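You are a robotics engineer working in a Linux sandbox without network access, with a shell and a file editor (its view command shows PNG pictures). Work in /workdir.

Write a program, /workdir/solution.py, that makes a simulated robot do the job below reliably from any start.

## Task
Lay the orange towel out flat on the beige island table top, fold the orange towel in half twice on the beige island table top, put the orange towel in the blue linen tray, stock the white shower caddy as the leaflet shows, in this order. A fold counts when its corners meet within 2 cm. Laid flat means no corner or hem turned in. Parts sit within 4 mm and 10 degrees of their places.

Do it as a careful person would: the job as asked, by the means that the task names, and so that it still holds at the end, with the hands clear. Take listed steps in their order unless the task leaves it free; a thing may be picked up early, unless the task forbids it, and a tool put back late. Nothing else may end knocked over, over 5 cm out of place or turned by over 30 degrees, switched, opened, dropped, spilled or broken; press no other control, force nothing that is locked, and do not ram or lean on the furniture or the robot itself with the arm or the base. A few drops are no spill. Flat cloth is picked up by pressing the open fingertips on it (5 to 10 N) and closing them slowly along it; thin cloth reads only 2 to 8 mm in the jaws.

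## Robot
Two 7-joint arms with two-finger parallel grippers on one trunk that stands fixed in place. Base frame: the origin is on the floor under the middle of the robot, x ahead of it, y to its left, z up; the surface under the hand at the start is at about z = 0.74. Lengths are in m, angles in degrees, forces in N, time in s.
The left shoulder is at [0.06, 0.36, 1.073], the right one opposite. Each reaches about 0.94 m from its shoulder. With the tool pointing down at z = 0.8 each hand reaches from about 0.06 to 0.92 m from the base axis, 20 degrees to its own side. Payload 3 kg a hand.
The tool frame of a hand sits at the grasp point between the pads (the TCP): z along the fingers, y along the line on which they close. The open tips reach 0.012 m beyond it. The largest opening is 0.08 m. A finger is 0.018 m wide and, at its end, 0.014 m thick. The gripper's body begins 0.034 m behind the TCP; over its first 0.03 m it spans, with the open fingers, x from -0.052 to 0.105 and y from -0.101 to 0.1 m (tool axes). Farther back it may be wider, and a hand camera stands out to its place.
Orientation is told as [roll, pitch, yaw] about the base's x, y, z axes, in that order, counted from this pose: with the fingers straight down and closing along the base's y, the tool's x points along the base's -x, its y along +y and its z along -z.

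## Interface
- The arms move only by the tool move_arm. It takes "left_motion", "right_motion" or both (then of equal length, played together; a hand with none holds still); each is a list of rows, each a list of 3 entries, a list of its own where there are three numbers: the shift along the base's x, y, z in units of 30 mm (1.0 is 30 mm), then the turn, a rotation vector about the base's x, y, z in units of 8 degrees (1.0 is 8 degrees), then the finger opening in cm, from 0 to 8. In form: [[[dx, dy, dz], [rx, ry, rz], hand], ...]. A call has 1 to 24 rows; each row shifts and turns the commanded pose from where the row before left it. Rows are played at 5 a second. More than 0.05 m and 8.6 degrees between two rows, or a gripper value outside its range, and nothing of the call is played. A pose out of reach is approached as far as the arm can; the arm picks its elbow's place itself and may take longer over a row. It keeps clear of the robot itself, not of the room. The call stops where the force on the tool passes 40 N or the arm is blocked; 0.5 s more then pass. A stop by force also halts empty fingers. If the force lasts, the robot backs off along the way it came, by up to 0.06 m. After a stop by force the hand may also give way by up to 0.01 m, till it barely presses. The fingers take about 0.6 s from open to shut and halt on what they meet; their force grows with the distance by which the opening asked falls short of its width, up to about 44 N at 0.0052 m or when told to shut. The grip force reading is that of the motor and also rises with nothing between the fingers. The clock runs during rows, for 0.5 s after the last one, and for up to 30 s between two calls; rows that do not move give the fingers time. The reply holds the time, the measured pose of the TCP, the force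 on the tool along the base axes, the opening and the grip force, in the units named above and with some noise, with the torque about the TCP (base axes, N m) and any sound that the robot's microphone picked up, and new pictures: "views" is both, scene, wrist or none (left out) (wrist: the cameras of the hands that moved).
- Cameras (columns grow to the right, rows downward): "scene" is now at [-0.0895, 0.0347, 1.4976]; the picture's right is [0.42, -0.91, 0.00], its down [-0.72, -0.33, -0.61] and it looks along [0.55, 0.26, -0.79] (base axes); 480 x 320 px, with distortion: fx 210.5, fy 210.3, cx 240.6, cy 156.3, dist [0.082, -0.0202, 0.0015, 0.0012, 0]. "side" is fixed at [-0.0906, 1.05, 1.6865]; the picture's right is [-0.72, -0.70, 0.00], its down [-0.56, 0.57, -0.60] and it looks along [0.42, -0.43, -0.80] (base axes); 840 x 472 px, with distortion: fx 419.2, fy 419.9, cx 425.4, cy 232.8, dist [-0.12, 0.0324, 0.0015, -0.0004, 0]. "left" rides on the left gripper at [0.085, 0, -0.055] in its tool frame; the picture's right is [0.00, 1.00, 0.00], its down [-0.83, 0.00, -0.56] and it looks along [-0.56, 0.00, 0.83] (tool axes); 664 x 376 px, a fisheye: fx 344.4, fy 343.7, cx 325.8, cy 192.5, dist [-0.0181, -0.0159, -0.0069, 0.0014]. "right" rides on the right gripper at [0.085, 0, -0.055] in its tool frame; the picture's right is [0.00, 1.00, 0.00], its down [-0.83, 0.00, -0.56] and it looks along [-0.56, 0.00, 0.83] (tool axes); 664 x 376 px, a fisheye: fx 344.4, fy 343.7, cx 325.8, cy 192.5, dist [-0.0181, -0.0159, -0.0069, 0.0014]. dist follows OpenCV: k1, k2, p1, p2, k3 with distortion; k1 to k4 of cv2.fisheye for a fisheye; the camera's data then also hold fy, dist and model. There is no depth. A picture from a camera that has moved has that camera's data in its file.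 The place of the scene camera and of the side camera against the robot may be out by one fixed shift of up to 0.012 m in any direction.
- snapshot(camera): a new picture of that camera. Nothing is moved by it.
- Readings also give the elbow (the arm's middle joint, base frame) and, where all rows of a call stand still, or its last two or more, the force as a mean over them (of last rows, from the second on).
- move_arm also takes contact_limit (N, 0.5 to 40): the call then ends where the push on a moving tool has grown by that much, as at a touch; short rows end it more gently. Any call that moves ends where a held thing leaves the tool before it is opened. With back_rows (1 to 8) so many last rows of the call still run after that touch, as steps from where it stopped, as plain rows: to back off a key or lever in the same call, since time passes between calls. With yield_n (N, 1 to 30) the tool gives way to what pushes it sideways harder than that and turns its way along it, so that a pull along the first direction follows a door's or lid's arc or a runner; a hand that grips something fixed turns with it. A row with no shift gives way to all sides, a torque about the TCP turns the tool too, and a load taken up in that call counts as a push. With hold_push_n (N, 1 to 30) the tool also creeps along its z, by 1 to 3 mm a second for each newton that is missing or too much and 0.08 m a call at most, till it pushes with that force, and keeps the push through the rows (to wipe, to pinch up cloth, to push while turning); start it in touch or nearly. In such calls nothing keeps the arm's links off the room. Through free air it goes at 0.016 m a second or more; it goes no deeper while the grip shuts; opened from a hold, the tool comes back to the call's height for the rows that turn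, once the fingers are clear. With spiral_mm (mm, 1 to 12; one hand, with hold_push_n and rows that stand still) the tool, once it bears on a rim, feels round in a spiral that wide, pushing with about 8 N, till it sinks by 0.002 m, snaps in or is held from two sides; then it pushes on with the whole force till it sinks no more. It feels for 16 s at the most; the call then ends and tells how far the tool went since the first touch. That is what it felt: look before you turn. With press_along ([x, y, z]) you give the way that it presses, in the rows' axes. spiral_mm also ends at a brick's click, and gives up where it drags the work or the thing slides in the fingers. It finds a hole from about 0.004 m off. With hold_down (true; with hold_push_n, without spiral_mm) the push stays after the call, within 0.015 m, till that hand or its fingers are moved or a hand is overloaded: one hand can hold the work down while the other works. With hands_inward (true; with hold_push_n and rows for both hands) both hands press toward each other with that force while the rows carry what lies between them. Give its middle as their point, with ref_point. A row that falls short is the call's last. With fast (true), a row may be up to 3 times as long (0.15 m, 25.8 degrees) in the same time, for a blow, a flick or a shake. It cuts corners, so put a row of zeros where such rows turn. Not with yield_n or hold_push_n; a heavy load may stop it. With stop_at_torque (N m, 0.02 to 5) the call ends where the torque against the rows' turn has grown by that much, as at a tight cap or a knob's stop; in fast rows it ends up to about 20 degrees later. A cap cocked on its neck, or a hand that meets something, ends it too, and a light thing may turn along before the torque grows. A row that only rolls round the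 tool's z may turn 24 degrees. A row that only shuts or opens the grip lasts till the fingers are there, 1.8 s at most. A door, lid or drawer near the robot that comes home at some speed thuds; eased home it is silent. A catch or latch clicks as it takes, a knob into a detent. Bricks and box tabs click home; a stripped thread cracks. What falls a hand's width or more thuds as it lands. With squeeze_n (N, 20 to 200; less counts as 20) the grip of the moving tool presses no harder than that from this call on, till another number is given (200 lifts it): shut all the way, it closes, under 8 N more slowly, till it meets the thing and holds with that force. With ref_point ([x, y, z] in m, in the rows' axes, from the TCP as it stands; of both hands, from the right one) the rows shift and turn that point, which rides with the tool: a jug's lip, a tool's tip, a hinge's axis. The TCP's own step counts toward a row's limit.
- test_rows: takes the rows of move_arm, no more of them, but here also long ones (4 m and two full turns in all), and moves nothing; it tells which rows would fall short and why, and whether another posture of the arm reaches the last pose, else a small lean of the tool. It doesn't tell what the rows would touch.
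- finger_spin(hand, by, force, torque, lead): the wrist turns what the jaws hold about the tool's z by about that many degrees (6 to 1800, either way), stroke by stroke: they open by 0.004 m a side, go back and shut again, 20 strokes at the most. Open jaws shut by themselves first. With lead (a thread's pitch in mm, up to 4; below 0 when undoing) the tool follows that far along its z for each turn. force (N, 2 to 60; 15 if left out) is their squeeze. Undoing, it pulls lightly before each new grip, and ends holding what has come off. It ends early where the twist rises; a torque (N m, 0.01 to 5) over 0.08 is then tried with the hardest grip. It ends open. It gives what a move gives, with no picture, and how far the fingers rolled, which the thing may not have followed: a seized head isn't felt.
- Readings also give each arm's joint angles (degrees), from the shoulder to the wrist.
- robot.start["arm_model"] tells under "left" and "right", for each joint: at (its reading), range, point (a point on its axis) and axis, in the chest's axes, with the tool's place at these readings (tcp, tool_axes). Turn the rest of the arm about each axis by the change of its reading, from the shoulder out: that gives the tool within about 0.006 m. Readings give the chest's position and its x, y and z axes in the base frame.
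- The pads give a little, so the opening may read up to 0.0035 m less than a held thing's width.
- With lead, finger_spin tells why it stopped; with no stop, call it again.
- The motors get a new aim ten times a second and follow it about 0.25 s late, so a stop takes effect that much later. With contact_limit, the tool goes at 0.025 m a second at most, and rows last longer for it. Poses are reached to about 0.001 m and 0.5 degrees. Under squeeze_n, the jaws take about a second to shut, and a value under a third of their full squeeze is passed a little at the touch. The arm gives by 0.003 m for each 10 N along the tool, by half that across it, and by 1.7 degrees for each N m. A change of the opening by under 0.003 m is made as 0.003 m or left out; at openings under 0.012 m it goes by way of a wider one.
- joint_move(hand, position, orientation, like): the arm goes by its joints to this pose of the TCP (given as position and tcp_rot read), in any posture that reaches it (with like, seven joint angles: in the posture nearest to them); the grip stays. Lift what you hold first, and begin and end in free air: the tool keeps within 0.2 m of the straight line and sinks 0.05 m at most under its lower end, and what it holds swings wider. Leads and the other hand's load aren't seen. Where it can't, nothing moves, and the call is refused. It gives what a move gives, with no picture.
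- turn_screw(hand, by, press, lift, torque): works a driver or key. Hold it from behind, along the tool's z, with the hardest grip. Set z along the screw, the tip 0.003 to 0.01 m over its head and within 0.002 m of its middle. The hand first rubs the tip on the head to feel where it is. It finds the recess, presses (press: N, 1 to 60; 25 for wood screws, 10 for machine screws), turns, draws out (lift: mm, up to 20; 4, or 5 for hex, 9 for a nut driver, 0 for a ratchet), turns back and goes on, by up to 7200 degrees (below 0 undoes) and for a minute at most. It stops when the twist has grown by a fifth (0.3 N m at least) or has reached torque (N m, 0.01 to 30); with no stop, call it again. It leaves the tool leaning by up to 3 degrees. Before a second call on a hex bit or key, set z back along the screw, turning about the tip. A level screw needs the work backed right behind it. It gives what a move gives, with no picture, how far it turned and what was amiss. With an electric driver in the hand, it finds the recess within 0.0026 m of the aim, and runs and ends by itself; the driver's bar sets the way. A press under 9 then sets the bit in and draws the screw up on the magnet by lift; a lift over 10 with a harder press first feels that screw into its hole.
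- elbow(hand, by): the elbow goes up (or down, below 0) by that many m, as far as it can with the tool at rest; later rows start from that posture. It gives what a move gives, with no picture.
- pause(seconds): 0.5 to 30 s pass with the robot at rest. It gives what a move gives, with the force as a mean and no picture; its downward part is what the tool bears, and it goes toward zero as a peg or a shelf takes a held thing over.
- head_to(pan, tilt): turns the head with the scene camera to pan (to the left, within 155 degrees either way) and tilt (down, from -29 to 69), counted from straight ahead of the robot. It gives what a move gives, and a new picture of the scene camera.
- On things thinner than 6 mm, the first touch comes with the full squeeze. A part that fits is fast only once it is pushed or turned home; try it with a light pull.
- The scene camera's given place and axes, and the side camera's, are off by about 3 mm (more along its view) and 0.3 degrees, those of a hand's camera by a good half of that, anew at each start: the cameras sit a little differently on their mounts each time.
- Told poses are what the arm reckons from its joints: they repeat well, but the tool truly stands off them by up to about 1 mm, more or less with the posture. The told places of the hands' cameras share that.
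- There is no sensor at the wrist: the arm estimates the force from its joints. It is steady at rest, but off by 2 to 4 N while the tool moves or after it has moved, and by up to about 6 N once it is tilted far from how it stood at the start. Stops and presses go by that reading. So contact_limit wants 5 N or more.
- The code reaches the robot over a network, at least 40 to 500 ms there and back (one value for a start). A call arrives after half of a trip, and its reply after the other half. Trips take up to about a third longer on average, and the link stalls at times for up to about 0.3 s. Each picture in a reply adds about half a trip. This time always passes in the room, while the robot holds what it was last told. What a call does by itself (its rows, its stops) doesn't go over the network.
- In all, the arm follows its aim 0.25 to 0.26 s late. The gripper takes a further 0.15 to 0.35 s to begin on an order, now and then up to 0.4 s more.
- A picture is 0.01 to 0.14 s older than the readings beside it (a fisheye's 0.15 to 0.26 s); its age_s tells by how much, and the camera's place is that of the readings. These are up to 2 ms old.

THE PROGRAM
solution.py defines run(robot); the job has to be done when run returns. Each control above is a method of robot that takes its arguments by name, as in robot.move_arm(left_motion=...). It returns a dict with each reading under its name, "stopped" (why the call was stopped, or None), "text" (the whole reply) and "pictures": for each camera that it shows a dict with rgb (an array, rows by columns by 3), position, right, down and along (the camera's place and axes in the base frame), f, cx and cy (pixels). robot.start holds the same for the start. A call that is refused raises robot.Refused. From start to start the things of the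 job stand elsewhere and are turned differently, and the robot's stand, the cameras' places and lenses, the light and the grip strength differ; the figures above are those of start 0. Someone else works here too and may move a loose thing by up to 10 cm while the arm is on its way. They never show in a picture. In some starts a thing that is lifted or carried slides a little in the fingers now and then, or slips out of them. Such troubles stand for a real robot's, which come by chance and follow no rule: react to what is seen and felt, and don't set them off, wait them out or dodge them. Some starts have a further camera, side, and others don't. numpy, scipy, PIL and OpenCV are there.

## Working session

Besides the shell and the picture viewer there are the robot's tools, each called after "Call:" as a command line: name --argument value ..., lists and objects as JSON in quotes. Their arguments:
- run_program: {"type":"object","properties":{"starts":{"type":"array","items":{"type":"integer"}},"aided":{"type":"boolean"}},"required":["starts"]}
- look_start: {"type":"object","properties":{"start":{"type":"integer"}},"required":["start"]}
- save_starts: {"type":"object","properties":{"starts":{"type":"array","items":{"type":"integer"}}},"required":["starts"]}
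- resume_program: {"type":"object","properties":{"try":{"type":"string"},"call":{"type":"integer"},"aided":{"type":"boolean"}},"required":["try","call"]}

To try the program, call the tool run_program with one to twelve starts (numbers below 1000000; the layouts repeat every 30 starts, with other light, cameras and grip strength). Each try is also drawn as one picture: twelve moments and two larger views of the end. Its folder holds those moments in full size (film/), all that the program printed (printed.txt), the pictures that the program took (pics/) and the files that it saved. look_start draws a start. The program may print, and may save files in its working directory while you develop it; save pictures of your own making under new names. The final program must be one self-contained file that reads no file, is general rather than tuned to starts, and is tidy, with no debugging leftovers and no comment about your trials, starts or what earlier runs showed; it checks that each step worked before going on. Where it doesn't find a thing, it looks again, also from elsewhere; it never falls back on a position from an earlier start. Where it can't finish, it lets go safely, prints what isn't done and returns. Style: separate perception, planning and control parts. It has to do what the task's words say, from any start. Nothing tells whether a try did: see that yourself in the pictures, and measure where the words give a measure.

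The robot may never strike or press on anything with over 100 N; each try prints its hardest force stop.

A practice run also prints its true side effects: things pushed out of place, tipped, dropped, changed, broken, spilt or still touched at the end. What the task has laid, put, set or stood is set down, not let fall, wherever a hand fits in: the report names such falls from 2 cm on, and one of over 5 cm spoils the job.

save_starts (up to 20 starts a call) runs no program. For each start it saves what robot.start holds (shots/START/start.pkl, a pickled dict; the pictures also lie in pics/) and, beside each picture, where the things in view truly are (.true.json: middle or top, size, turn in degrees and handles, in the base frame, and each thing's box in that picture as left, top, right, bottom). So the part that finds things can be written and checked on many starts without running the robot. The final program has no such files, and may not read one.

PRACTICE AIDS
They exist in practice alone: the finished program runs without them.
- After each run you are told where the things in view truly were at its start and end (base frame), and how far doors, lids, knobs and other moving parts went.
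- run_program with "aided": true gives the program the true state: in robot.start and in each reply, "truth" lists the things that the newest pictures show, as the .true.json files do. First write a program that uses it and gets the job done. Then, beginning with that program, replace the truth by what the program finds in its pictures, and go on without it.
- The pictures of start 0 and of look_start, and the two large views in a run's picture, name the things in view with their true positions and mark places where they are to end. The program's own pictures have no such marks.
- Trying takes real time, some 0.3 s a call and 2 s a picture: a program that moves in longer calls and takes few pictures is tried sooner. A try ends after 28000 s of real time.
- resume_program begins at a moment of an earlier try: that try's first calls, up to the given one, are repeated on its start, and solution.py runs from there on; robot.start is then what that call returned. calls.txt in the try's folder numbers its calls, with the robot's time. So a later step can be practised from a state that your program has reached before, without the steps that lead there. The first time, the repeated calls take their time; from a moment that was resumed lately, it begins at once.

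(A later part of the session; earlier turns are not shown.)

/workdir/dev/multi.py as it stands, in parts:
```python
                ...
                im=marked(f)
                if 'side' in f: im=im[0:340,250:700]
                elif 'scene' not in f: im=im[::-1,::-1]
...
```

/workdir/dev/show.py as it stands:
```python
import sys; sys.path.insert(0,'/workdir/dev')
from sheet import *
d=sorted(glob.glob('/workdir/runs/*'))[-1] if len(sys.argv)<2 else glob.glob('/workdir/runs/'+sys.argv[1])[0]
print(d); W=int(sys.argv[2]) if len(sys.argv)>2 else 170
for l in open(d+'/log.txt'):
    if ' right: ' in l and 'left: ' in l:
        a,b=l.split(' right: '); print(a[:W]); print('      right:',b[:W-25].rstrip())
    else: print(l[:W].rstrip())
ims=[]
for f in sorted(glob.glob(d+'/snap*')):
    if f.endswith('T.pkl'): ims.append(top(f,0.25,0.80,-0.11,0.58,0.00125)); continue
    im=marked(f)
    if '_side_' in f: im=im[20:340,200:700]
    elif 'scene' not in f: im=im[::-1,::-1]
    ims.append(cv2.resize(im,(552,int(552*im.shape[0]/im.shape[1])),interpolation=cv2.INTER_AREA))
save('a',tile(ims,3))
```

Call:
resume_program --try "runs/011_start9" --call 93 --aided true

```text
start 9: the program ran to its end; ended at 283 s after 24 calls; force stops 0; side effects: none; picture: runs/015_start9/film.png
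truly, at the start (base frame, m): orange towel middle [0.525, 0.354, 0.763], its own corners [[0.516, 0.32, 0.742], [0.643, 0.255, 0.752], [0.636, 0.3, 0.773], [0.398, 0.368, 0.743]], 24% lying open; beige island table top top [0.674, 0.485, 0.74], turned -90.0 degrees; blue linen tray top [0.49, 0.015, 0.744], turned -90.0 degrees; green shampoo bottle middle [0.402, 0.56, 0.797], turned -127.0 degrees; blue shower gel bottle middle [0.458, 0.748, 0.797], turned -146.0 degrees; orange lotion bottle middle [0.524, 0.557, 0.797], turned 98.0 degrees; purple deodorant bottle middle [0.43, 0.685, 0.787], turned 18.0 degrees; pink soap bar middle [0.367, 0.8, 0.773], turned -93.0 degrees; yellow nail brush middle [0.379, 0.633, 0.773], turned -162.0 degrees; blue linen tray middle [0.49, 0.015, 0.757], turned -90.0 degrees; shower stock board middle [0.475, 0.685, 0.745], turned -90.0 degrees; white shower caddy middle [0.561, 0.7, 0.767], turned -90.0 degrees
truly, at the end (base frame, m): orange towel middle [0.466, 0.274, 0.752], its own corners [[0.523, 0.399, 0.753], [0.474, 0.395, 0.743], [0.526, 0.387, 0.743], [0.527, 0.387, 0.75]], 28% lying open; beige island table top top [0.674, 0.485, 0.74], turned -90.0 degrees; blue linen tray top [0.491, 0.008, 0.744], turned -90.0 degrees; green shampoo bottle middle [0.402, 0.56, 0.797], turned -127.0 degrees; blue shower gel bottle middle [0.458, 0.748, 0.797], turned -146.0 degrees; orange lotion bottle middle [0.524, 0.557, 0.797], turned 98.0 degrees; purple deodorant bottle middle [0.43, 0.685, 0.787], turned 18.0 degrees; pink soap bar middle [0.367, 0.8, 0.773], turned -93.0 degrees; yellow nail brush middle [0.379, 0.633, 0.773], turned -162.0 degrees; blue linen tray middle [0.491, 0.008, 0.757], turned -90.0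 degrees
```

```bash
cd /workdir; sed -i "s/if 'side' in f: im/if '_side_' in f: im/" dev/show.py; python dev/show.py '015*' 130 | grep -v "^stopped"
```

```text
/workdir/runs/015_start9
off [0 0]
[home] t=236 real=11 left: p=[0.5003, 0.4003, 1.0492] r=[0.0, 0.1, -0.1] F=[0.3, -1.1, -0.6] o=0.0801 g=0.0 j=[-11.3, -16.7, 5.9,
[pinched] t=245 real=43 left: p=[0.4462, 0.3444, 0.7602] r=[0.3, 0.1, -90.0] F=[-1.1, -1.2, 12.2] o=0.0119 g=36.9 j=[3.0, 19.7, -0
      right: p=[0.447, 0.1737, 0.7604] r=[-0.7, -0.6, 89.8] F=[2.6, 1.9, 10.7] o=0.0109 g=37.2 j=[40.6, 46.8, 14.2, 99
short right 0.007 [0.5781 0.1816 0.9231] [34.8, 47.3, 16.8, 70.9, -13.4, 64.3, -37.4]
   before [[0.562, 0.394, 0.753], [0.485, 0.379, 0.743], [0.562, 0.382, 0.743], [0.569, 0.381, 0.751]] 0.28 0.778
[down] t=264 real=117 left: p=[0.5929, 0.3537, 0.7533] r=[0.0, -0.2, 0.1] F=[-1.0, 0.0, -0.5] o=0.0301 g=0.1 j=[0.2, 32.5, 0.4, 12
[push] t=266 real=125 left: p=[0.5661, 0.354, 0.7533] r=[0.0, -0.4, 0.1] F=[-0.5, -0.6, 1.0] o=0.0301 g=0.1 j=[0.2, 30.1, 0.4, 133
   p12 [[0.551, 0.395, 0.755], [0.484, 0.379, 0.743], [0.553, 0.382, 0.743], [0.554, 0.382, 0.751]] 0.27 0.778
[push] t=268 real=137 left: p=[0.5539, 0.3534, 0.753] r=[0.3, 0.4, 0.1] F=[-0.8, 0.6, 0.0] o=0.0301 g=0.1 j=[0.7, 29.1, 0.0, 135.5
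   p24 [[0.54, 0.394, 0.755], [0.479, 0.38, 0.743], [0.541, 0.381, 0.743], [0.542, 0.381, 0.751]] 0.26 0.781
[push] t=270 real=148 left: p=[0.5421, 0.3545, 0.7539] r=[-0.2, 0.2, 0.1] F=[-0.6, 0.4, 0.8] o=0.0301 g=0.0 j=[-0.2, 28.0, 0.7, 13
   p36 [[0.528, 0.395, 0.756], [0.481, 0.394, 0.743], [0.53, 0.382, 0.743], [0.53, 0.382, 0.751]] 0.27 0.777
[push] t=273 real=161 left: p=[0.5303, 0.3539, 0.7535] r=[0.0, -0.2, 0.1] F=[-1.1, -0.9, 0.9] o=0.0301 g=0.1 j=[0.3, 27.0, 0.3, 14
   p48 [[0.516, 0.395, 0.755], [0.473, 0.393, 0.743], [0.518, 0.382, 0.743], [0.518, 0.382, 0.75]] 0.27 0.777
   side [[0.523, 0.399, 0.753], [0.474, 0.395, 0.743], [0.526, 0.387, 0.743], [0.527, 0.387, 0.75]] 0.28 0.778
   f2T [[0.523, 0.399, 0.753], [0.474, 0.395, 0.743], [0.526, 0.387, 0.743], [0.527, 0.387, 0.75]] 0.28 0.778
```

View /workdir/tmp/a.png

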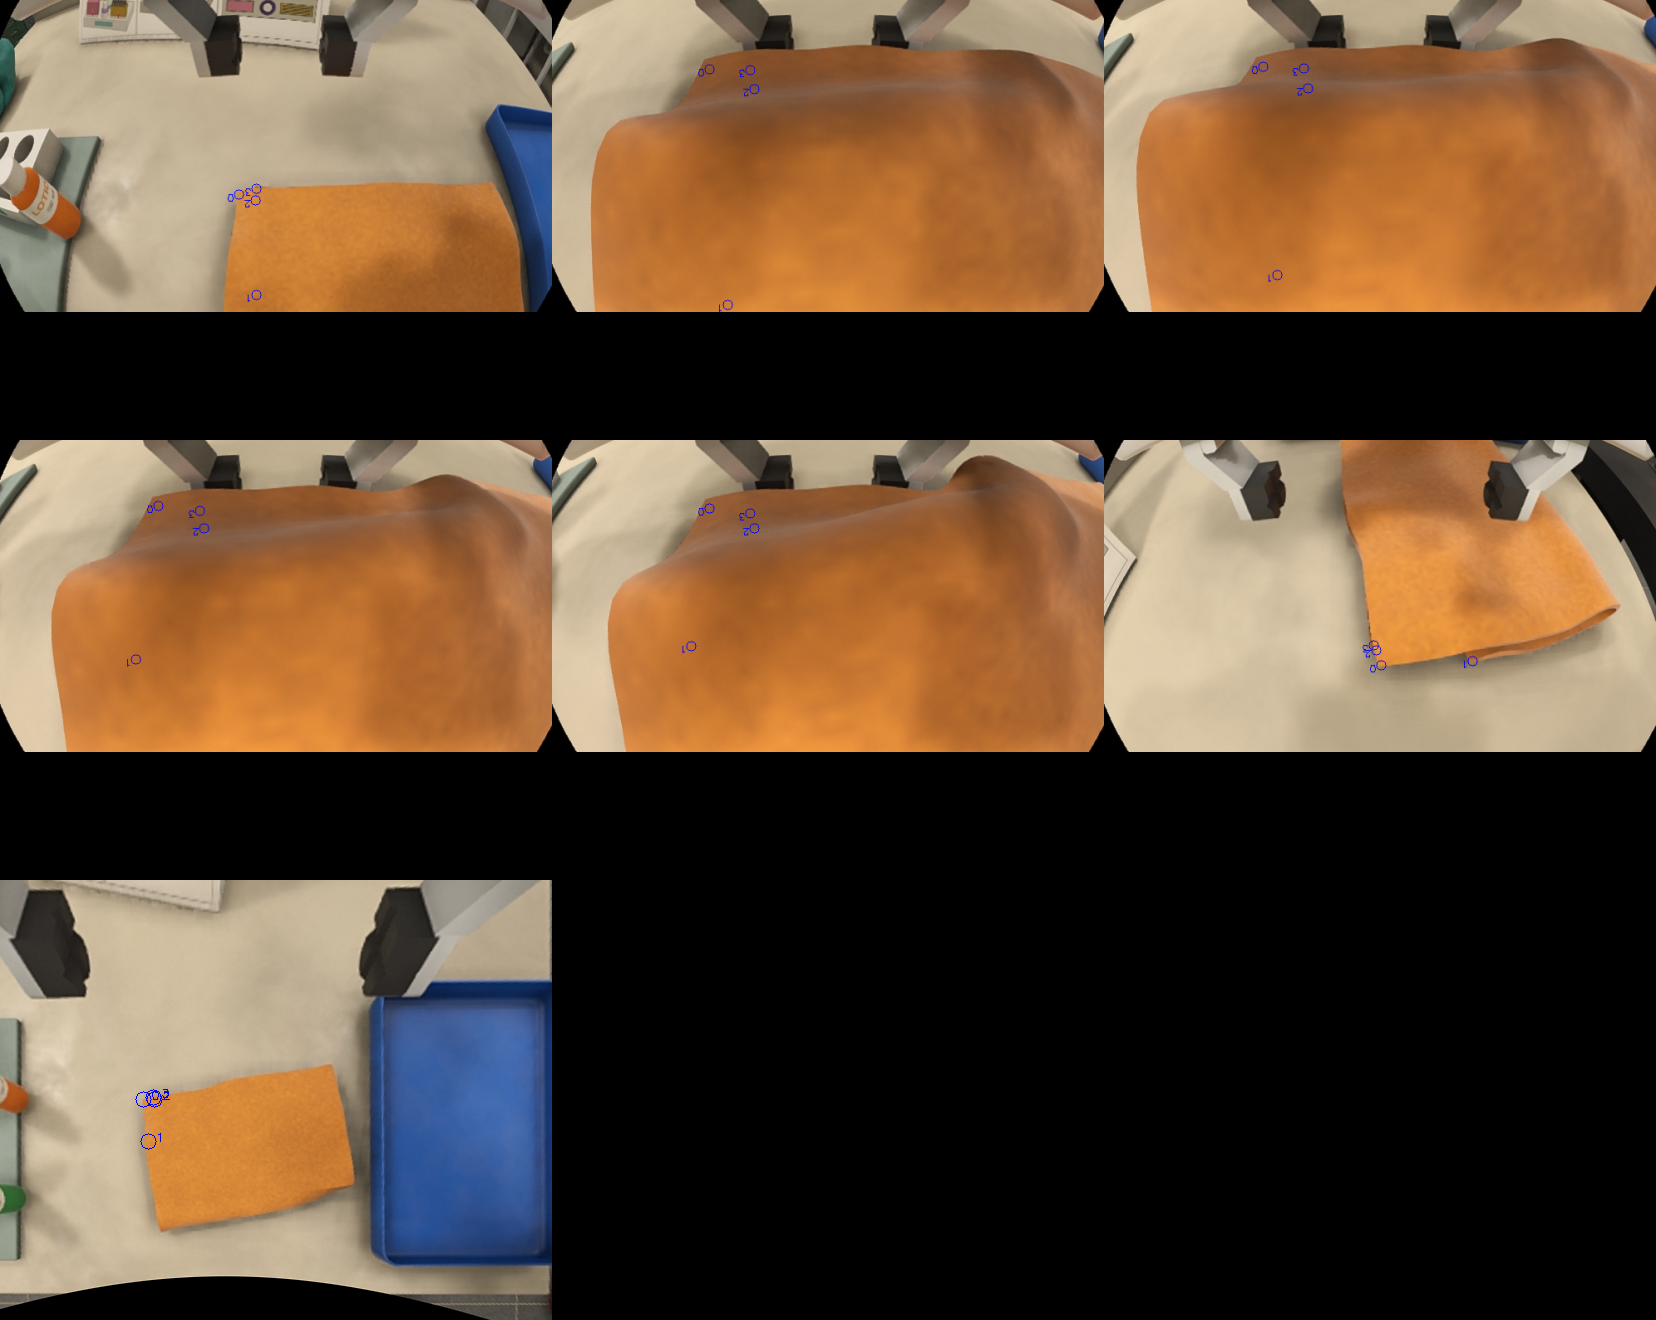

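```bash
cd /workdir; ls; ls dev; ls runs | tail -30; cat dev/base0.py; cat dev/lib1.py
```

```text
dev
pics
runs
shots
solution.py
start0
tmp
base0.py
cam.py
e1.py
e10.py
e11.py
e12.py
e2.py
e3.py
e4.py
e5.py
e6.py
e7.py
e8.py
e9.py
lib1.py
multi.py
sheet.py
show.py
summ.py
summ2.py
003_start0
004_start0
004_start1
004_start6
004_start9
005_start0
005_start1
006_start0
007_start0
008_start0
009_start0
009_start10
009_start12
009_start15
009_start16
009_start18
009_start21
009_start22
009_start27
009_start4
009_start6
009_start9
010_start9
011_start9
012_start9
013_start9
014_start9
015_start9
import time, pickle, sys
import numpy as np, cv2
from scipy.spatial.transform import Rotation as Rot
R0=np.diag([-1.,1.,-1.])
def rpy(r,p,y): return Rot.from_euler('xyz',[r,p,y],degrees=True).as_matrix()@R0
def rv(v): return Rot.from_rotvec(np.radians(np.array(v,float))).as_matrix()
def lean(yaw,tilt,az):
    a=np.radians(az); return rv(np.array([np.sin(a),-np.cos(a),0])*tilt)@rpy(0,0,yaw)
T0=time.time()
_log=open('log.txt','w')
def print(*a): _log.write(' '.join(str(x) for x in a)+'\n'); _log.flush()
SH={'left':np.array([0.06,0.36,1.073]),'right':np.array([0.06,-0.36,1.073])}
def span(h,p,R):
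    z=R[:,2]; d=SH[h]-(np.array(p)-0.207*z); a=d@z; r=np.linalg.norm(d-a*z)
    return np.hypot(a,r-0.088)
def carry(h,p,yaw,t0=0,lim=0.675):
    az=np.degrees(np.arctan2(p[1]-SH[h][1],p[0]-SH[h][0])); best=None
    if span(h,p,lean(yaw,t0,az))<0.245:
        for t in np.arange(t0,-60,-1.):
            if span(h,p,lean(yaw,t,az))>=0.245: return (np.array(p,float),lean(yaw,t,az))
    for t in np.arange(t0,90,1.):
        R=lean(yaw,t,az); sp=span(h,p,R)
        if best is None or sp<best[0]: best=(sp,R)
        if sp<lim: break
    return (np.array(p,float),best[1])
class Bot:
    def __init__(s,robot):
        s.r=robot; s.last=robot.start; s.open={h:(8 if robot.start[h+'_opening']>0.075 else 0 if robot.start[h+'_gripper_force']>15 else robot.start[h+'_opening']*100) for h in('left','right')}; s.n=0
        s.truth={}; s.take(robot.start)
    def take(s,r):
        for t in r.get('truth',[]) or []: s.truth[t['name']+('_top' if 'top' in t else '')]=t
    def pos(s,h): return np.array(s.last[h+'_position'])
    def rot(s,h): return rpy(*s.last[h+'_tcp_rot'])
    def path(s,paths,**kw):
        rows={}
        for h,P in paths.items():
            p,R=s.pos(h),s.rot(h); out=[]
            for w in P:
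                if len(w)>2: s.open[h]=w[2]
                out.append([((np.array(w[0])-p)/0.03).tolist(),(np.degrees(Rot.from_matrix(w[1]@R.T).as_rotvec())/8).tolist(),float(s.open[h])])
                p,R=np.array(w[0]),w[1]
            rows[h]=out; n=len(out)
        for i in range(0,n,24):
            s.last=s.r.move_arm(**{h+'_motion':v[i:i+24] for h,v in rows.items()},**kw); s.take(s.last)
            if s.last['stopped']: print('stopped',s.last['stopped']); break
        for h,P in paths.items():
            e=np.linalg.norm(s.pos(h)-P[-1][0])
            if e>0.005: print('short',h,round(e,3),s.pos(h),s.last[h+'_joint angles'])
        return s.last
    def go(s,step=0.045,**kw):
        g={h:kw.pop(h) for h in('left','right') if h in kw}
        g={h:(v if isinstance(v,list) else [v]) for h,v in g.items()}
        cur={h:(s.pos(h),s.rot(h),s.open[h]) for h in g}; paths={h:[] for h in g}
        for k in range(len(next(iter(g.values())))):
            n=1; tg={}
            for h in g:
                w=g[h][k]; p0,Ra,o0=cur[h]
                tg[h]=(np.array(w[0],float),w[1] if w[1] is not None else Ra,w[2] if len(w)>2 else o0)
                n=max(n,int(np.ceil(np.linalg.norm(tg[h][0]-p0)/step)),int(np.ceil(np.degrees(Rot.from_matrix(tg[h][1]@Ra.T).magnitude())/(8 if not kw.get('fast') else 16))))
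            for h in g:
                p0,Ra,o0=cur[h]; p1,Rb,o1=tg[h]; w=Rot.from_matrix(Rb@Ra.T).as_rotvec()
                paths[h]+=[(p0+(p1-p0)*i/n,Rot.from_rotvec(w*i/n).as_matrix()@Ra,o0+(o1-o0)*i/n) for i in range(1,n+1)]
                cur[h]=tg[h]
        return s.path(paths,**kw)
    def grip(s,n=4,**kw):
        g={h:kw.pop(h) for h in('left','right') if h in kw}
        P={h:[(s.pos(h)+[0,0,-0.00005*(i+1)],s.rot(h),s.open[h]+(o-s.open[h])*min(1,(i+1)/n)) for i in range(n)] for h,o in g.items()}
        for h,o in g.items(): P[h]+=[(P[h][-1][0],P[h][-1][1],o)]*2
        return s.path(P,**kw)
    def say(s,tag,*hs):
        print(f'[{tag}] t={s.last["time"]:.0f} real={time.time()-T0:.0f}',*[f'{h}: p={s.last[h+"_position"]} r={s.last[h+"_tcp_rot"]} F={s.last[h+"_ft_force"]} o={s.last[h+"_opening"]} g={s.last[h+"_gripper_force"]} j={s.last[h+"_joint angles"]}' for h in hs])
    def snap(s,cam,tag=''):
        r=s.r.snapshot(camera=cam); s.take(r)
        s.n+=1
        pickle.dump(dict(r),open(f'snap_{s.n:02d}_{cam}_{tag}.pkl','wb'))
        for t in r.get('truth',[]) or []:
            if t['name']=='orange towel': print('  ',tag,t['own_corners'],t['lies_open'],t['top_z'])
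        return r
    def corners(s): return np.array(s.truth['orange towel']['own_corners'])
    def still(s,hs,os,**kw):
        for h in hs: s.open[h]=os[-1]
        s.last=s.r.move_arm(**{h+'_motion':[[[0,0,0],[0,0,0],float(o)] for o in os] for h in hs},**kw); s.take(s.last)
    def pinch(s,tg,w=6,z=0.758,f=8):
        s.go(**{h:[([*xy[:2],0.83],R,w),([*xy[:2],z+0.012],R,w),([*xy[:2],z],R,w)] for h,(xy,R) in tg.items()})
        s.still(list(tg),[w,w,w,0,0],hold_push_n=f); s.say('pinched',*tg)
        if min(s.last[h+'_opening'] for h in tg)<0.001: raise SystemExit('missed')
def unit(v): v=np.array(v,float); return v/np.linalg.norm(v)
def ang(d): return np.degrees(np.arctan2(d[1],d[0]))
L,Rr='left','right'
import os
def unit(v): v=np.array(v,float); return v/np.linalg.norm(v)
def ang(d): return np.degrees(np.arctan2(d[1],d[0]))
L,Rr='left','right'
def pinchpose(h,xy,yaw):
    best=None
    for dy in (0,-15,15,-30,30,-45,45):
        for t in (0,-5,5,-10,10,-15,15,20,25,30,40):
            R=rpy(0,t,yaw+dy); sp=span(h,[*xy,0.755],R)
            c=abs(dy)/30+abs(t)/15+max(0,sp-0.70)*300+max(0,0.235-sp)*300
            if best is None or c<best[0]: best=(c,R)
    return best[1]
def yawof(R): return ang(-R[:2,0])
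class X(Bot):
    o=np.zeros(3)
    def T(s,x,y,z): return np.array([x,y,z])+s.o
    def both(s,P,**kw): return s.go(left=[p[0] for p in P],right=[p[1] for p in P],**kw)
    def rows(s,P,**kw): return s.path({L:[p[0] for p in P],Rr:[p[1] for p in P]},**kw)
    def look(s,tag,x=0.53,z=1.19):
        s.go(left=[carry(L,s.T(0.48,0.30,1.0),0)+(8,),(s.T(x,0.30,z),rpy(0,18,0),8)],right=[carry(Rr,s.T(0.42,0.05,0.95),45)+(8,),(s.T(0.4,-0.05,1.0),rpy(0,0,45),8)])
        s.snap(L,tag+'T')
    def release(s,hs,w=5):
        s.still(hs,[w]); s.go(**{h:[(s.pos(h)+[0,0,0.04],None,w),(s.pos(h)+[0.03,0,0.12],None,w)] for h in hs})
def home(b,h,p,yaw=0,pitch=0):
    like={L:[0,0,0,110,0,70,0],Rr:[45,10,0,110,0,60,0]}[h]
    b.last=b.r.joint_move(hand=h,position=[float(x) for x in p],orientation=[0,pitch,yaw],like=like); b.say('home',h)
def linepair(b,cx,cy,z,a,g):
    d=np.array([np.cos(np.radians(a)),np.sin(np.radians(a)),0])*g/2; p=b.T(cx,cy,z)
    return carry(L,p+d,a-180,0,0.70),carry(Rr,p-d,a,0,0.70)
```

```bash
cd /workdir; cat dev/e6.py; echo ------; cat dev/e7.py; echo ------; cat dev/e8.py; echo -----; cat dev/e12.py; echo ----; cat dev/e11.py; echo ----; cat dev/cam.py; cat dev/show.py; cat dev/multi.py
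```

```text
import os
def pinchpose(h,xy,yaw):
    best=None
    for dy in (0,-15,15,-30,30,-45,45):
        for t in (0,-5,5,-10,10,-15,15,20,30,40):
            R=rpy(0,t,yaw+dy); sp=span(h,[*xy,0.755],R)
            c=abs(dy)/30+abs(t)/15+max(0,sp-0.70)*300+max(0,0.25-sp)*300
            if best is None or c<best[0]: best=(c,R)
    return best[1]
def run(robot):
    b=Bot(robot); print(os.getcwd(),sys.argv)
    rng=np.random.default_rng(int(robot.start['pictures']['scene']['f']*1000))
    first=int(rng.choice([1,3])); mode=str(rng.choice(['neutral','neutral','r140','vertical'])); print('VAR',first,mode)
    o=np.array(b.truth['blue linen tray_top']['top'])-[0.49,0.015,0.744]; o[2]=0; print('off',o)
    def T(x,y,z): return np.array([x,y,z])+o
    c=b.corners(); d=unit(np.array(b.truth['orange towel']['centre'][:2])-c[first][:2]); a=ang(d)
    az=ang(c[first][:2]-SH[L][:2])
    while a>az+110: a-=360
    flip=0
    if a<az-200: a+=180; flip=180
    print('yaw',a,flip)
    b.go(left=[carry(L,T(0.5,0.35,1.0),a/2),carry(L,[*c[first][:2],0.92],a)],right=[carry(Rr,T(0.42,-0.05,1.0),40),carry(Rr,T(0.42,-0.08,0.98),70)])
    xy=c[first][:2]+0.028*d
    b.pinch({L:(xy,pinchpose(L,xy,a))})
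    ya=-90+flip
    b.go(left=[carry(L,T(0.5,0.28,0.95),a),carry(L,T(0.47,0.22,1.2),(a+ya)/2),carry(L,T(0.45,0.19,1.325),ya)])
    b.still([L],[0]*6)
    b.go(left=[carry(L,T(0.45,0.41,1.10),ya)],step=0.03)
    b.snap('right','tail'); k=first^2
    c=b.corners(); d=unit(b.pos(L)[:2]-c[k][:2]); xy=c[k][:2]+0.028*d
    b.pinch({Rr:(xy,pinchpose(Rr,xy,ang(d)))})
    b.go(left=[carry(L,T(0.45,0.42,1.14),ya),carry(L,T(0.40,0.48,1.18),ya)],right=[carry(Rr,T(0.48,0.18,0.9),90),carry(Rr,T(0.40,0.04,1.03),90)])
    b.go(left=carry(L,T(0.40,0.55,1.2),ya),right=carry(Rr,T(0.40,-0.01,1.02),90),contact_limit=5)
    b.say('taut',L,Rr); b.snap('side','taut'); b.snap('right','taut')
    dist=np.linalg.norm(b.pos(L)-b.pos(Rr))-0.02; print('dist',dist)
    g=np.radians(20)
    def two(x,z,y=0.03): return carry(L,T(x,y+dist*np.cos(g),z+dist*np.sin(g)),ya),carry(Rr,T(x,y,z),90,0)
    P=[two(0.34,0.97),two(0.35,0.92),two(0.46,0.81),two(0.60,0.80)]
    b.go(left=[p[0] for p in P],right=[p[1] for p in P],step=0.03)
    R=carry(L,T(0.68,0.45,0.84),ya)[1]
    b.go(left=[carry(L,T(0.66,0.48,0.90),ya),(T(0.68,0.45,0.84),R),(T(0.68,0.45,0.84),R,6),carry(L,T(0.64,0.42,0.93),ya),(T(0.55,0.29,0.97),rpy(0,15,0))])
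    b.snap('left','flaps')
    c=b.corners(); k2=k^1; xy=c[k2][:2]+[0.028,0]
    b.pinch({L:(xy,pinchpose(L,xy,0))})
    def pair(x,z,gap,yl,yr,t=0,y=0.30,dz=0): return carry(L,T(x,y+gap/2,z-dz),yl,t,0.70),carry(Rr,T(x,y-gap/2,z),yr,t,0.70)
    def both(P,**kw): b.go(left=[p[0] for p in P],right=[p[1] for p in P],**kw)
    if mode=='neutral':
        both([pair(0.55,0.92,0.2,-45,90,y=0.15),pair(0.5,1.1,0.15,-90,90,y=0.2),pair(0.48,1.3,0.15,-90,90,y=0.25)]); yl,yr=-90,90
    if mode=='r140':
        both([pair(0.55,0.92,0.2,-30,110,y=0.15),pair(0.5,1.1,0.2,-45,140,y=0.2),pair(0.48,1.3,0.2,-45,140,y=0.25)]); yl,yr=-45,140
    if mode=='vertical':
        both([pair(0.55,0.92,0.2,-45,90,y=0.15),pair(0.5,1.15,0.17,-90,90,y=0.2,dz=0.1),pair(0.48,1.35,0.16,-90,90,y=0.25,dz=0.16),pair(0.48,1.3,0.16,-90,90,y=0.25)]); yl,yr=-90,90
    b.still([L,Rr],[0]*3); b.snap('side','slack')
    both([pair(0.48,1.3,0.21,yl,yr)])
    both([pair(0.48,1.3,0.31,yl,yr)],contact_limit=5)
    b.say('taut',L,Rr); b.snap('side','taut2'); b.snap('scene','taut2')
    dist=np.linalg.norm(b.pos(L)-b.pos(Rr))-0.006; print('dist',dist)
    both([pair(0.52,1.25,dist,yl,yr,45)])
    both([pair(0.71,1.24,dist,yl,yr,45),pair(0.66,1.15,dist,yl,yr,35),pair(0.53,0.96,dist,yl,yr,15),pair(0.39,0.80,dist,yl,yr,0),pair(0.32,0.768,dist,yl,yr,0)],step=0.048)
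    b.say('laid',L,Rr)
    b.still([L,Rr],[4])
    P=[[(b.pos(h)+[0,0,0.04],None,4),(b.pos(h)+[0.08,0,0.14],None,4)] for h in (L,Rr)]
    b.go(left=P[0]+[carry(L,T(0.52,0.30,1.1),0)+(8,),(T(0.56,0.30,1.19),rpy(0,22,0),8)],right=P[1]+[(T(0.4,-0.05,1.0),rpy(0,0,45),8)]*2)
    b.snap('left','laidT')
    b.say('end',L)
------
def run(robot):
    b=X(robot); print('off [0 0]')
    for name,xh,fw,dn,fast in [('a',0.68,0.048,0.045,False),('b',0.66,0.06,0.08,True),('c',0.70,0.035,0.06,True)]:
        if 'orange towel' not in b.truth: b.snap(L,'s')
        c=b.corners(); near=np.argsort(c[:,0])[:2]; kr,kl=near[np.argsort(c[near,1])]
        pl=c[kl,:2]+0.032*unit([1,-1]); pr=c[kr,:2]+0.032*unit([1,1])
        b.pinch({L:(pl,pinchpose(L,pl,-45)),Rr:(pr,pinchpose(Rr,pr,45))},w=5.5)
        gap=np.linalg.norm(pl-pr); print('gap',gap)
        def pair(x,z,g,t=0,y=0.305): return carry(L,b.T(x,y+g/2,z),-45,t,0.70),carry(Rr,b.T(x,y-g/2,z),45,t,0.70)
        x0=xh-3*fw
        b.both([pair(0.38,0.9,gap-0.02),pair(x0,1.1,gap-0.02,25),pair(x0,1.245,gap-0.02,45)],step=0.04)
        b.both([pair(x0,1.245,0.30,45)],contact_limit=5); b.say('taut',L,Rr)
        g=np.linalg.norm(b.pos(L)-b.pos(Rr))-0.004; print('g',g); b.snap('side',name+'hang')
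        top=pair(xh,1.245,g,45)
        def at(x,z): 
            p=pair(x,z,g); return ((p[0][0],top[0][1]),(p[1][0],top[1][1]))
        b.both([at(x0,1.245)]); b.still([L,Rr],[0]*4)
        P=[at(x0+fw*i,1.245) for i in (1,2,3)]+[at(xh,1.245-dn*i) for i in range(1,int(round(0.135/dn))+1)]
        b.rows(P,fast=fast); b.snap('side',name+'touch')
        b.both([pair(0.56,0.96,g,20),pair(0.40,0.81,g),pair(0.335,0.775,g),pair(0.312,0.760,g)],step=0.04)
        b.say('laid',L,Rr); b.release([L,Rr]); b.look(name)
------
def run(robot):
    b=X(robot); print('off [0 0]')
    b.snap(L,'s')
    R=rpy(0,0,0)
    b.go(left=[([0.62,0.30,0.9],R,8),([0.64,0.295,0.77],R,8),([0.64,0.295,0.759],R,8)])
    b.still([L],[8]*2,hold_push_n=4); b.say('pressed',L)
    p=b.pos(L); b.path({L:[(p+[0.007*i,0,0],R) for i in range(1,6)]},hold_push_n=4); b.say('slid',L)
    b.go(left=(b.pos(L)+[0,0,0.08],R)); b.look('slid')
    c=b.corners(); ir=np.argsort(c[:,1])[:2]; il=np.argsort(c[:,1])[2:]
    pr=c[ir,:2].mean(0)+[0,0.025]; pl=c[il,:2].mean(0)-[0,0.025]
    b.pinch({L:(pl,pinchpose(L,pl,-90)),Rr:(pr,pinchpose(Rr,pr,90))},w=5.5); print(b.last['text'][:600])
    def pair(cx,cy,z,a,g): 
        d=np.array([np.cos(np.radians(a)),np.sin(np.radians(a)),0])*g/2; p=b.T(cx,cy,z)
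        return carry(L,p+d,a-180,0,0.70),carry(Rr,p-d,a,0,0.70)
    g=np.linalg.norm(pl-pr); m=(pl+pr)/2
    b.both([pair(*m,0.85,90,g),pair(*m,1.02,90,g)],step=0.03); b.say('up',L,Rr); b.snap('side','up')
    b.both([pair(0.48,0.32,1.02,45,g),pair(0.445,0.38,1.02,0,g)],step=0.03); b.still([L,Rr],[0]*4); b.say('turned',L,Rr); b.snap('side','turned')
    b.both([pair(0.445,0.38,1.0,0,g),pair(0.445,0.30,0.90,0,g),pair(0.445,0.21,0.80,0,g),pair(0.445,0.175,0.772,0,g),pair(0.445,0.16,0.765,0,g)],step=0.03)
    b.say('laid',L,Rr); b.snap('side','laid'); b.release([L,Rr],4); b.look('f1',0.5,1.12)
-----
def run(robot):
    b=X(robot); print('off [0 0]')
    home(b,L,[0.5,0.4,1.05])
    mx=0.446
    pr=np.array([mx,0.147+0.025]); pl=np.array([mx,0.37-0.025])
    b.go(left=carry(L,[0.45,0.37,0.92],-90),right=carry(Rr,[0.42,0.13,0.92],90))
    b.pinch({L:(pl,pinchpose(L,pl,-90)),Rr:(pr,pinchpose(Rr,pr,90))},w=6.5,z=0.763,f=10)
    pair=lambda *a: linepair(b,*a)
    g=np.linalg.norm(pl-pr); m=(pl+pr)/2
    b.both([pair(*m,0.85,90,g),pair(*m,0.93,90,g),pair(0.58,0.27,0.93,90,g)],step=0.03); b.still([L,Rr],[0]*2)
    b.both([pair(0.58,0.27,0.915,90,g),pair(0.52,0.27,0.84,90,g),pair(0.46,0.27,0.785,90,g),pair(0.43,0.27,0.772,90,g)],step=0.025)
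    b.release([L,Rr],4)
    R=rpy(0,0,0)
    b.go(right=([0.42,0.05,0.95],rpy(0,0,45)),left=([0.55,0.36,0.9],R,3)); b.snap(L,'before')
    c=b.corners(); x=c[:,0].max()+0.009; y=c[:,1].mean()-0.03
    b.go(left=[([x+0.015,y,0.82],R),([x+0.015,y,0.765],R),([x+0.015,y,0.7535],R)]); b.say('down',L)
    for d in (0.012,0.024,0.036,0.048):
        b.go(left=([x-d,y,0.7535],R),step=0.004); b.say('push',L); b.snap(L,'p%d'%(d*1000))
    b.go(left=[([x-0.03,y,0.756],R),([x-0.02,y,0.85],R),([0.5,0.42,0.85],rpy(0,0,-90),8),([0.52,0.36,0.83],rpy(0,0,-90),8)]); b.snap(L,'side')
    b.look('f2',0.48,1.05)
----
def run(robot):
    b=X(robot); print('off [0 0]')
    R=rpy(0,0,0)
    b.go(left=[([0.62,0.30,0.9],R,8),([0.64,0.295,0.77],R,8),([0.64,0.295,0.759],R,8)])
    b.still([L],[8]*2,hold_push_n=4)
    p=b.pos(L); b.path({L:[(p+[0.006*i,0,0],R) for i in range(1,5)]},hold_push_n=4)
    b.go(left=(b.pos(L)+[0,0,0.08],R)); b.look('slid')
    c=b.corners(); i0=np.argsort(c[:,0])[:2]; i1=np.argsort(c[:,0])[2:]
    pr=c[i0,:2].mean(0)+[0.025,-0.006]; pl=c[i1,:2].mean(0)+[-0.025,-0.006]
    RL=rpy(0,-10,0); RR=rpy(0,0,0)
    b.go(left=([0.70,0.30,0.92],RL)); b.go(right=([0.33,0.2,0.9],RR))
    b.pinch({L:(pl,RL),Rr:(pr,RR)},w=5.5)
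    def pair(y,z): return ([pl[0],y,z],RL),([pr[0],y,z],RR)
    b.both([pair(0.29,0.85),pair(0.29,0.92),pair(0.19,0.92)],step=0.03); b.say('up',L,Rr); b.snap('side','up')
    b.both([pair(0.19,0.905),pair(0.245,0.835),pair(0.30,0.778),pair(0.325,0.765)],step=0.025)
    b.say('laid',L,Rr); b.snap('side','laid'); b.release([L,Rr],4)
    b.go(right=([0.35,0.0,0.95],rpy(0,0,45)))
    home(b,L,[0.53,0.3,1.15],0,18); b.still([L],[8]); b.snap(L,'f1T')
    c=b.corners(); p=np.array([c[:,0].mean()-0.005,c[:,1].mean()+0.075])
    R=rpy(0,0,-90)
    b.pinch({L:(p,R)},w=6,z=0.763,f=10)
    def at(x,z,t=0,y=0.26): return ([x,y,z],rv([0,-t,0])@R)
    b.go(left=[at(p[0],0.85),at(p[0],1.02)],step=0.03); b.snap('side','up2'); b.snap('scene','up2')
    b.go(left=[at(0.70,1.02,80)],step=0.03); b.still([L],[0]*3); b.snap('side','pitched')
    b.go(left=[at(0.70,1.0,80),at(0.63,0.91,80),at(0.575,0.85,80)],step=0.025); b.say('half',L); b.snap('side','half')
    b.go(left=[at(0.54,0.81,50),at(0.51,0.785,25)],step=0.025); b.say('laid',L); b.snap('side','laid2')
    b.still([L],[4]); b.go(left=[(b.pos(L)+[-0.03,0,0.05],None),([0.53,0.3,1.0],rpy(0,0,-40),8),([0.56,0.28,1.08],rpy(0,20,0),8)]); b.snap(L,'f2T')
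----
import numpy as np, cv2, json, pickle
class View:
    def __init__(s,p):
        s.rgb=np.asarray(p['rgb']); s.pos=np.array(p['position'],float)
        A=np.array([p['right'],p['down'],p['along']],float); u,_,vt=np.linalg.svd(A); s.A=u@vt
        s.f=np.array([p['f'],p.get('fy',p['f'])]); s.c=np.array([p['cx'],p['cy']]); s.k=np.array(p.get('dist',[0]*5),float); s.fish=p.get('model')=='fisheye'
    def project(s,P):
        q=(np.asarray(P,float)-s.pos)@s.A.T
        if s.fish:
            r=np.hypot(q[...,0],q[...,1])+1e-12; t=np.arctan2(r,q[...,2]); t2=np.minimum(t,1.35)**2
            d=t*(1+t2*(s.k[0]+t2*(s.k[1]+t2*(s.k[2]+t2*s.k[3]))))
            return q[...,:2]*(d/r)[...,None]*s.f+s.c
        z=np.maximum(q[...,2],1e-3); x=q[...,0]/z; y=q[...,1]/z; r2=np.minimum(x*x+y*y,3)
        g=1+r2*(s.k[0]+r2*(s.k[1]+r2*s.k[4]))
        return np.stack([x*g+2*s.k[2]*x*y+s.k[3]*(r2+2*x*x),y*g+s.k[2]*(r2+2*y*y)+2*s.k[3]*x*y],-1)*s.f+s.c
    def rays(s,px):
        m=(np.asarray(px,float)-s.c)/s.f
        if s.fish:
            d=np.hypot(m[...,0],m[...,1])+1e-12; t=d.copy()
            for _ in range(12):
                t2=np.minimum(t,1.35)**2; t=d/(1+t2*(s.k[0]+t2*(s.k[1]+t2*(s.k[2]+t2*s.k[3]))))
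            q=np.concatenate([m*(np.sin(t)/d)[...,None],np.cos(t)[...,None]],-1)
        else:
            K=np.eye(3); u=cv2.undistortPoints(m.reshape(-1,1,2),K,s.k).reshape(m.shape)
            q=np.concatenate([u,np.ones(m.shape[:-1]+(1,))],-1); q/=np.linalg.norm(q,axis=-1,keepdims=True)
        return q@s.A
    def on_plane(s,px,z):
        d=s.rays(px); return s.pos+d*((z-s.pos[2])/d[...,2])[...,None]
    def ortho(s,x0,x1,y0,y1,z,res,img=None):
        X,Y=np.meshgrid(np.arange(x1,x0,-res),np.arange(y1,y0,-res),indexing='ij')
        uv=s.project(np.stack([X,Y,np.full_like(X,z)],-1)).astype(np.float32)
        return cv2.remap(s.rgb if img is None else img,uv[...,0],uv[...,1],cv2.INTER_CUBIC)
def load(path):
    p=json.load(open(path+'.json')); p['rgb']=cv2.imread(path+'.png')[...,::-1].copy(); return View(p)
def save(n,im): cv2.imwrite('/workdir/tmp/'+n+'.png',np.ascontiguousarray(im[...,::-1]) if im.ndim==3 else im)
def grid(im,x1,y1,res,step=0.05,col=(255,0,0)):
    im=im.copy()
    for x in np.arange(np.floor(x1/step)*step,x1-im.shape[0]*res,-step):
        r=int(round((x1-x)/res)); cv2.line(im,(0,r),(12,r),col); cv2.putText(im,f'{x:.2f}',(13,r+4),0,0.35,col)
        for y in np.arange(np.floor(y1/step)*step,y1-im.shape[1]*res,-step):
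            c=int(round((y1-y)/res)); cv2.drawMarker(im,(c,r),col,0,5)
    for y in np.arange(np.floor(y1/step)*step,y1-im.shape[1]*res,-step):
        c=int(round((y1-y)/res)); cv2.putText(im,f'{y:.2f}',(c-12,10),0,0.35,col)
    return im
import sys; sys.path.insert(0,'/workdir/dev')
from sheet import *
d=sorted(glob.glob('/workdir/runs/*'))[-1] if len(sys.argv)<2 else glob.glob('/workdir/runs/'+sys.argv[1])[0]
print(d); W=int(sys.argv[2]) if len(sys.argv)>2 else 170
for l in open(d+'/log.txt'):
    if ' right: ' in l and 'left: ' in l:
        a,b=l.split(' right: '); print(a[:W]); print('      right:',b[:W-25].rstrip())
    else: print(l[:W].rstrip())
ims=[]
for f in sorted(glob.glob(d+'/snap*')):
    if f.endswith('T.pkl'): ims.append(top(f,0.25,0.80,-0.11,0.58,0.00125)); continue
    im=marked(f)
    if '_side_' in f: im=im[20:340,200:700]
    elif 'scene' not in f: im=im[::-1,::-1]
    ims.append(cv2.resize(im,(552,int(552*im.shape[0]/im.shape[1])),interpolation=cv2.INTER_AREA))
save('a',tile(ims,3))
import sys,re; sys.path.insert(0,'/workdir/dev')
from sheet import *
pre=sys.argv[1]; tags=sys.argv[2].split(','); n=int(sys.argv[3]) if len(sys.argv)>3 else 4; W=int(sys.argv[4]) if len(sys.argv)>4 else 400
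ims=[]
for d in sorted(glob.glob(f'/workdir/runs/{pre}*'),key=lambda d:int(d.split('start')[1])):
    m=re.search(r'off \[(.*)\]',open(d+'/log.txt').read()); o=[float(x) for x in m.group(1).replace(',',' ').split()] if m else [0,0]
    for tag in tags:
        for f in sorted(glob.glob(d+f'/snap*{tag}.pkl')):
            if f.endswith('T.pkl'): im=top(f,0.25+o[0],0.85+o[0],0.03+o[1],0.58+o[1],0.55/W)
            else:
                im=marked(f)
                if 'side' in f: im=im[0:340,250:700]
                elif 'scene' not in f: im=im[::-1,::-1]
                im=cv2.resize(im,(W,int(W*im.shape[0]/im.shape[1])),interpolation=cv2.INTER_AREA)
            im=np.ascontiguousarray(im); cv2.putText(im,d.split('start')[1]+' '+f.split('_')[-1][:-4],(4,16),0,0.55,(255,0,0),2); ims.append(im)
save('a',tile(ims,n))
```

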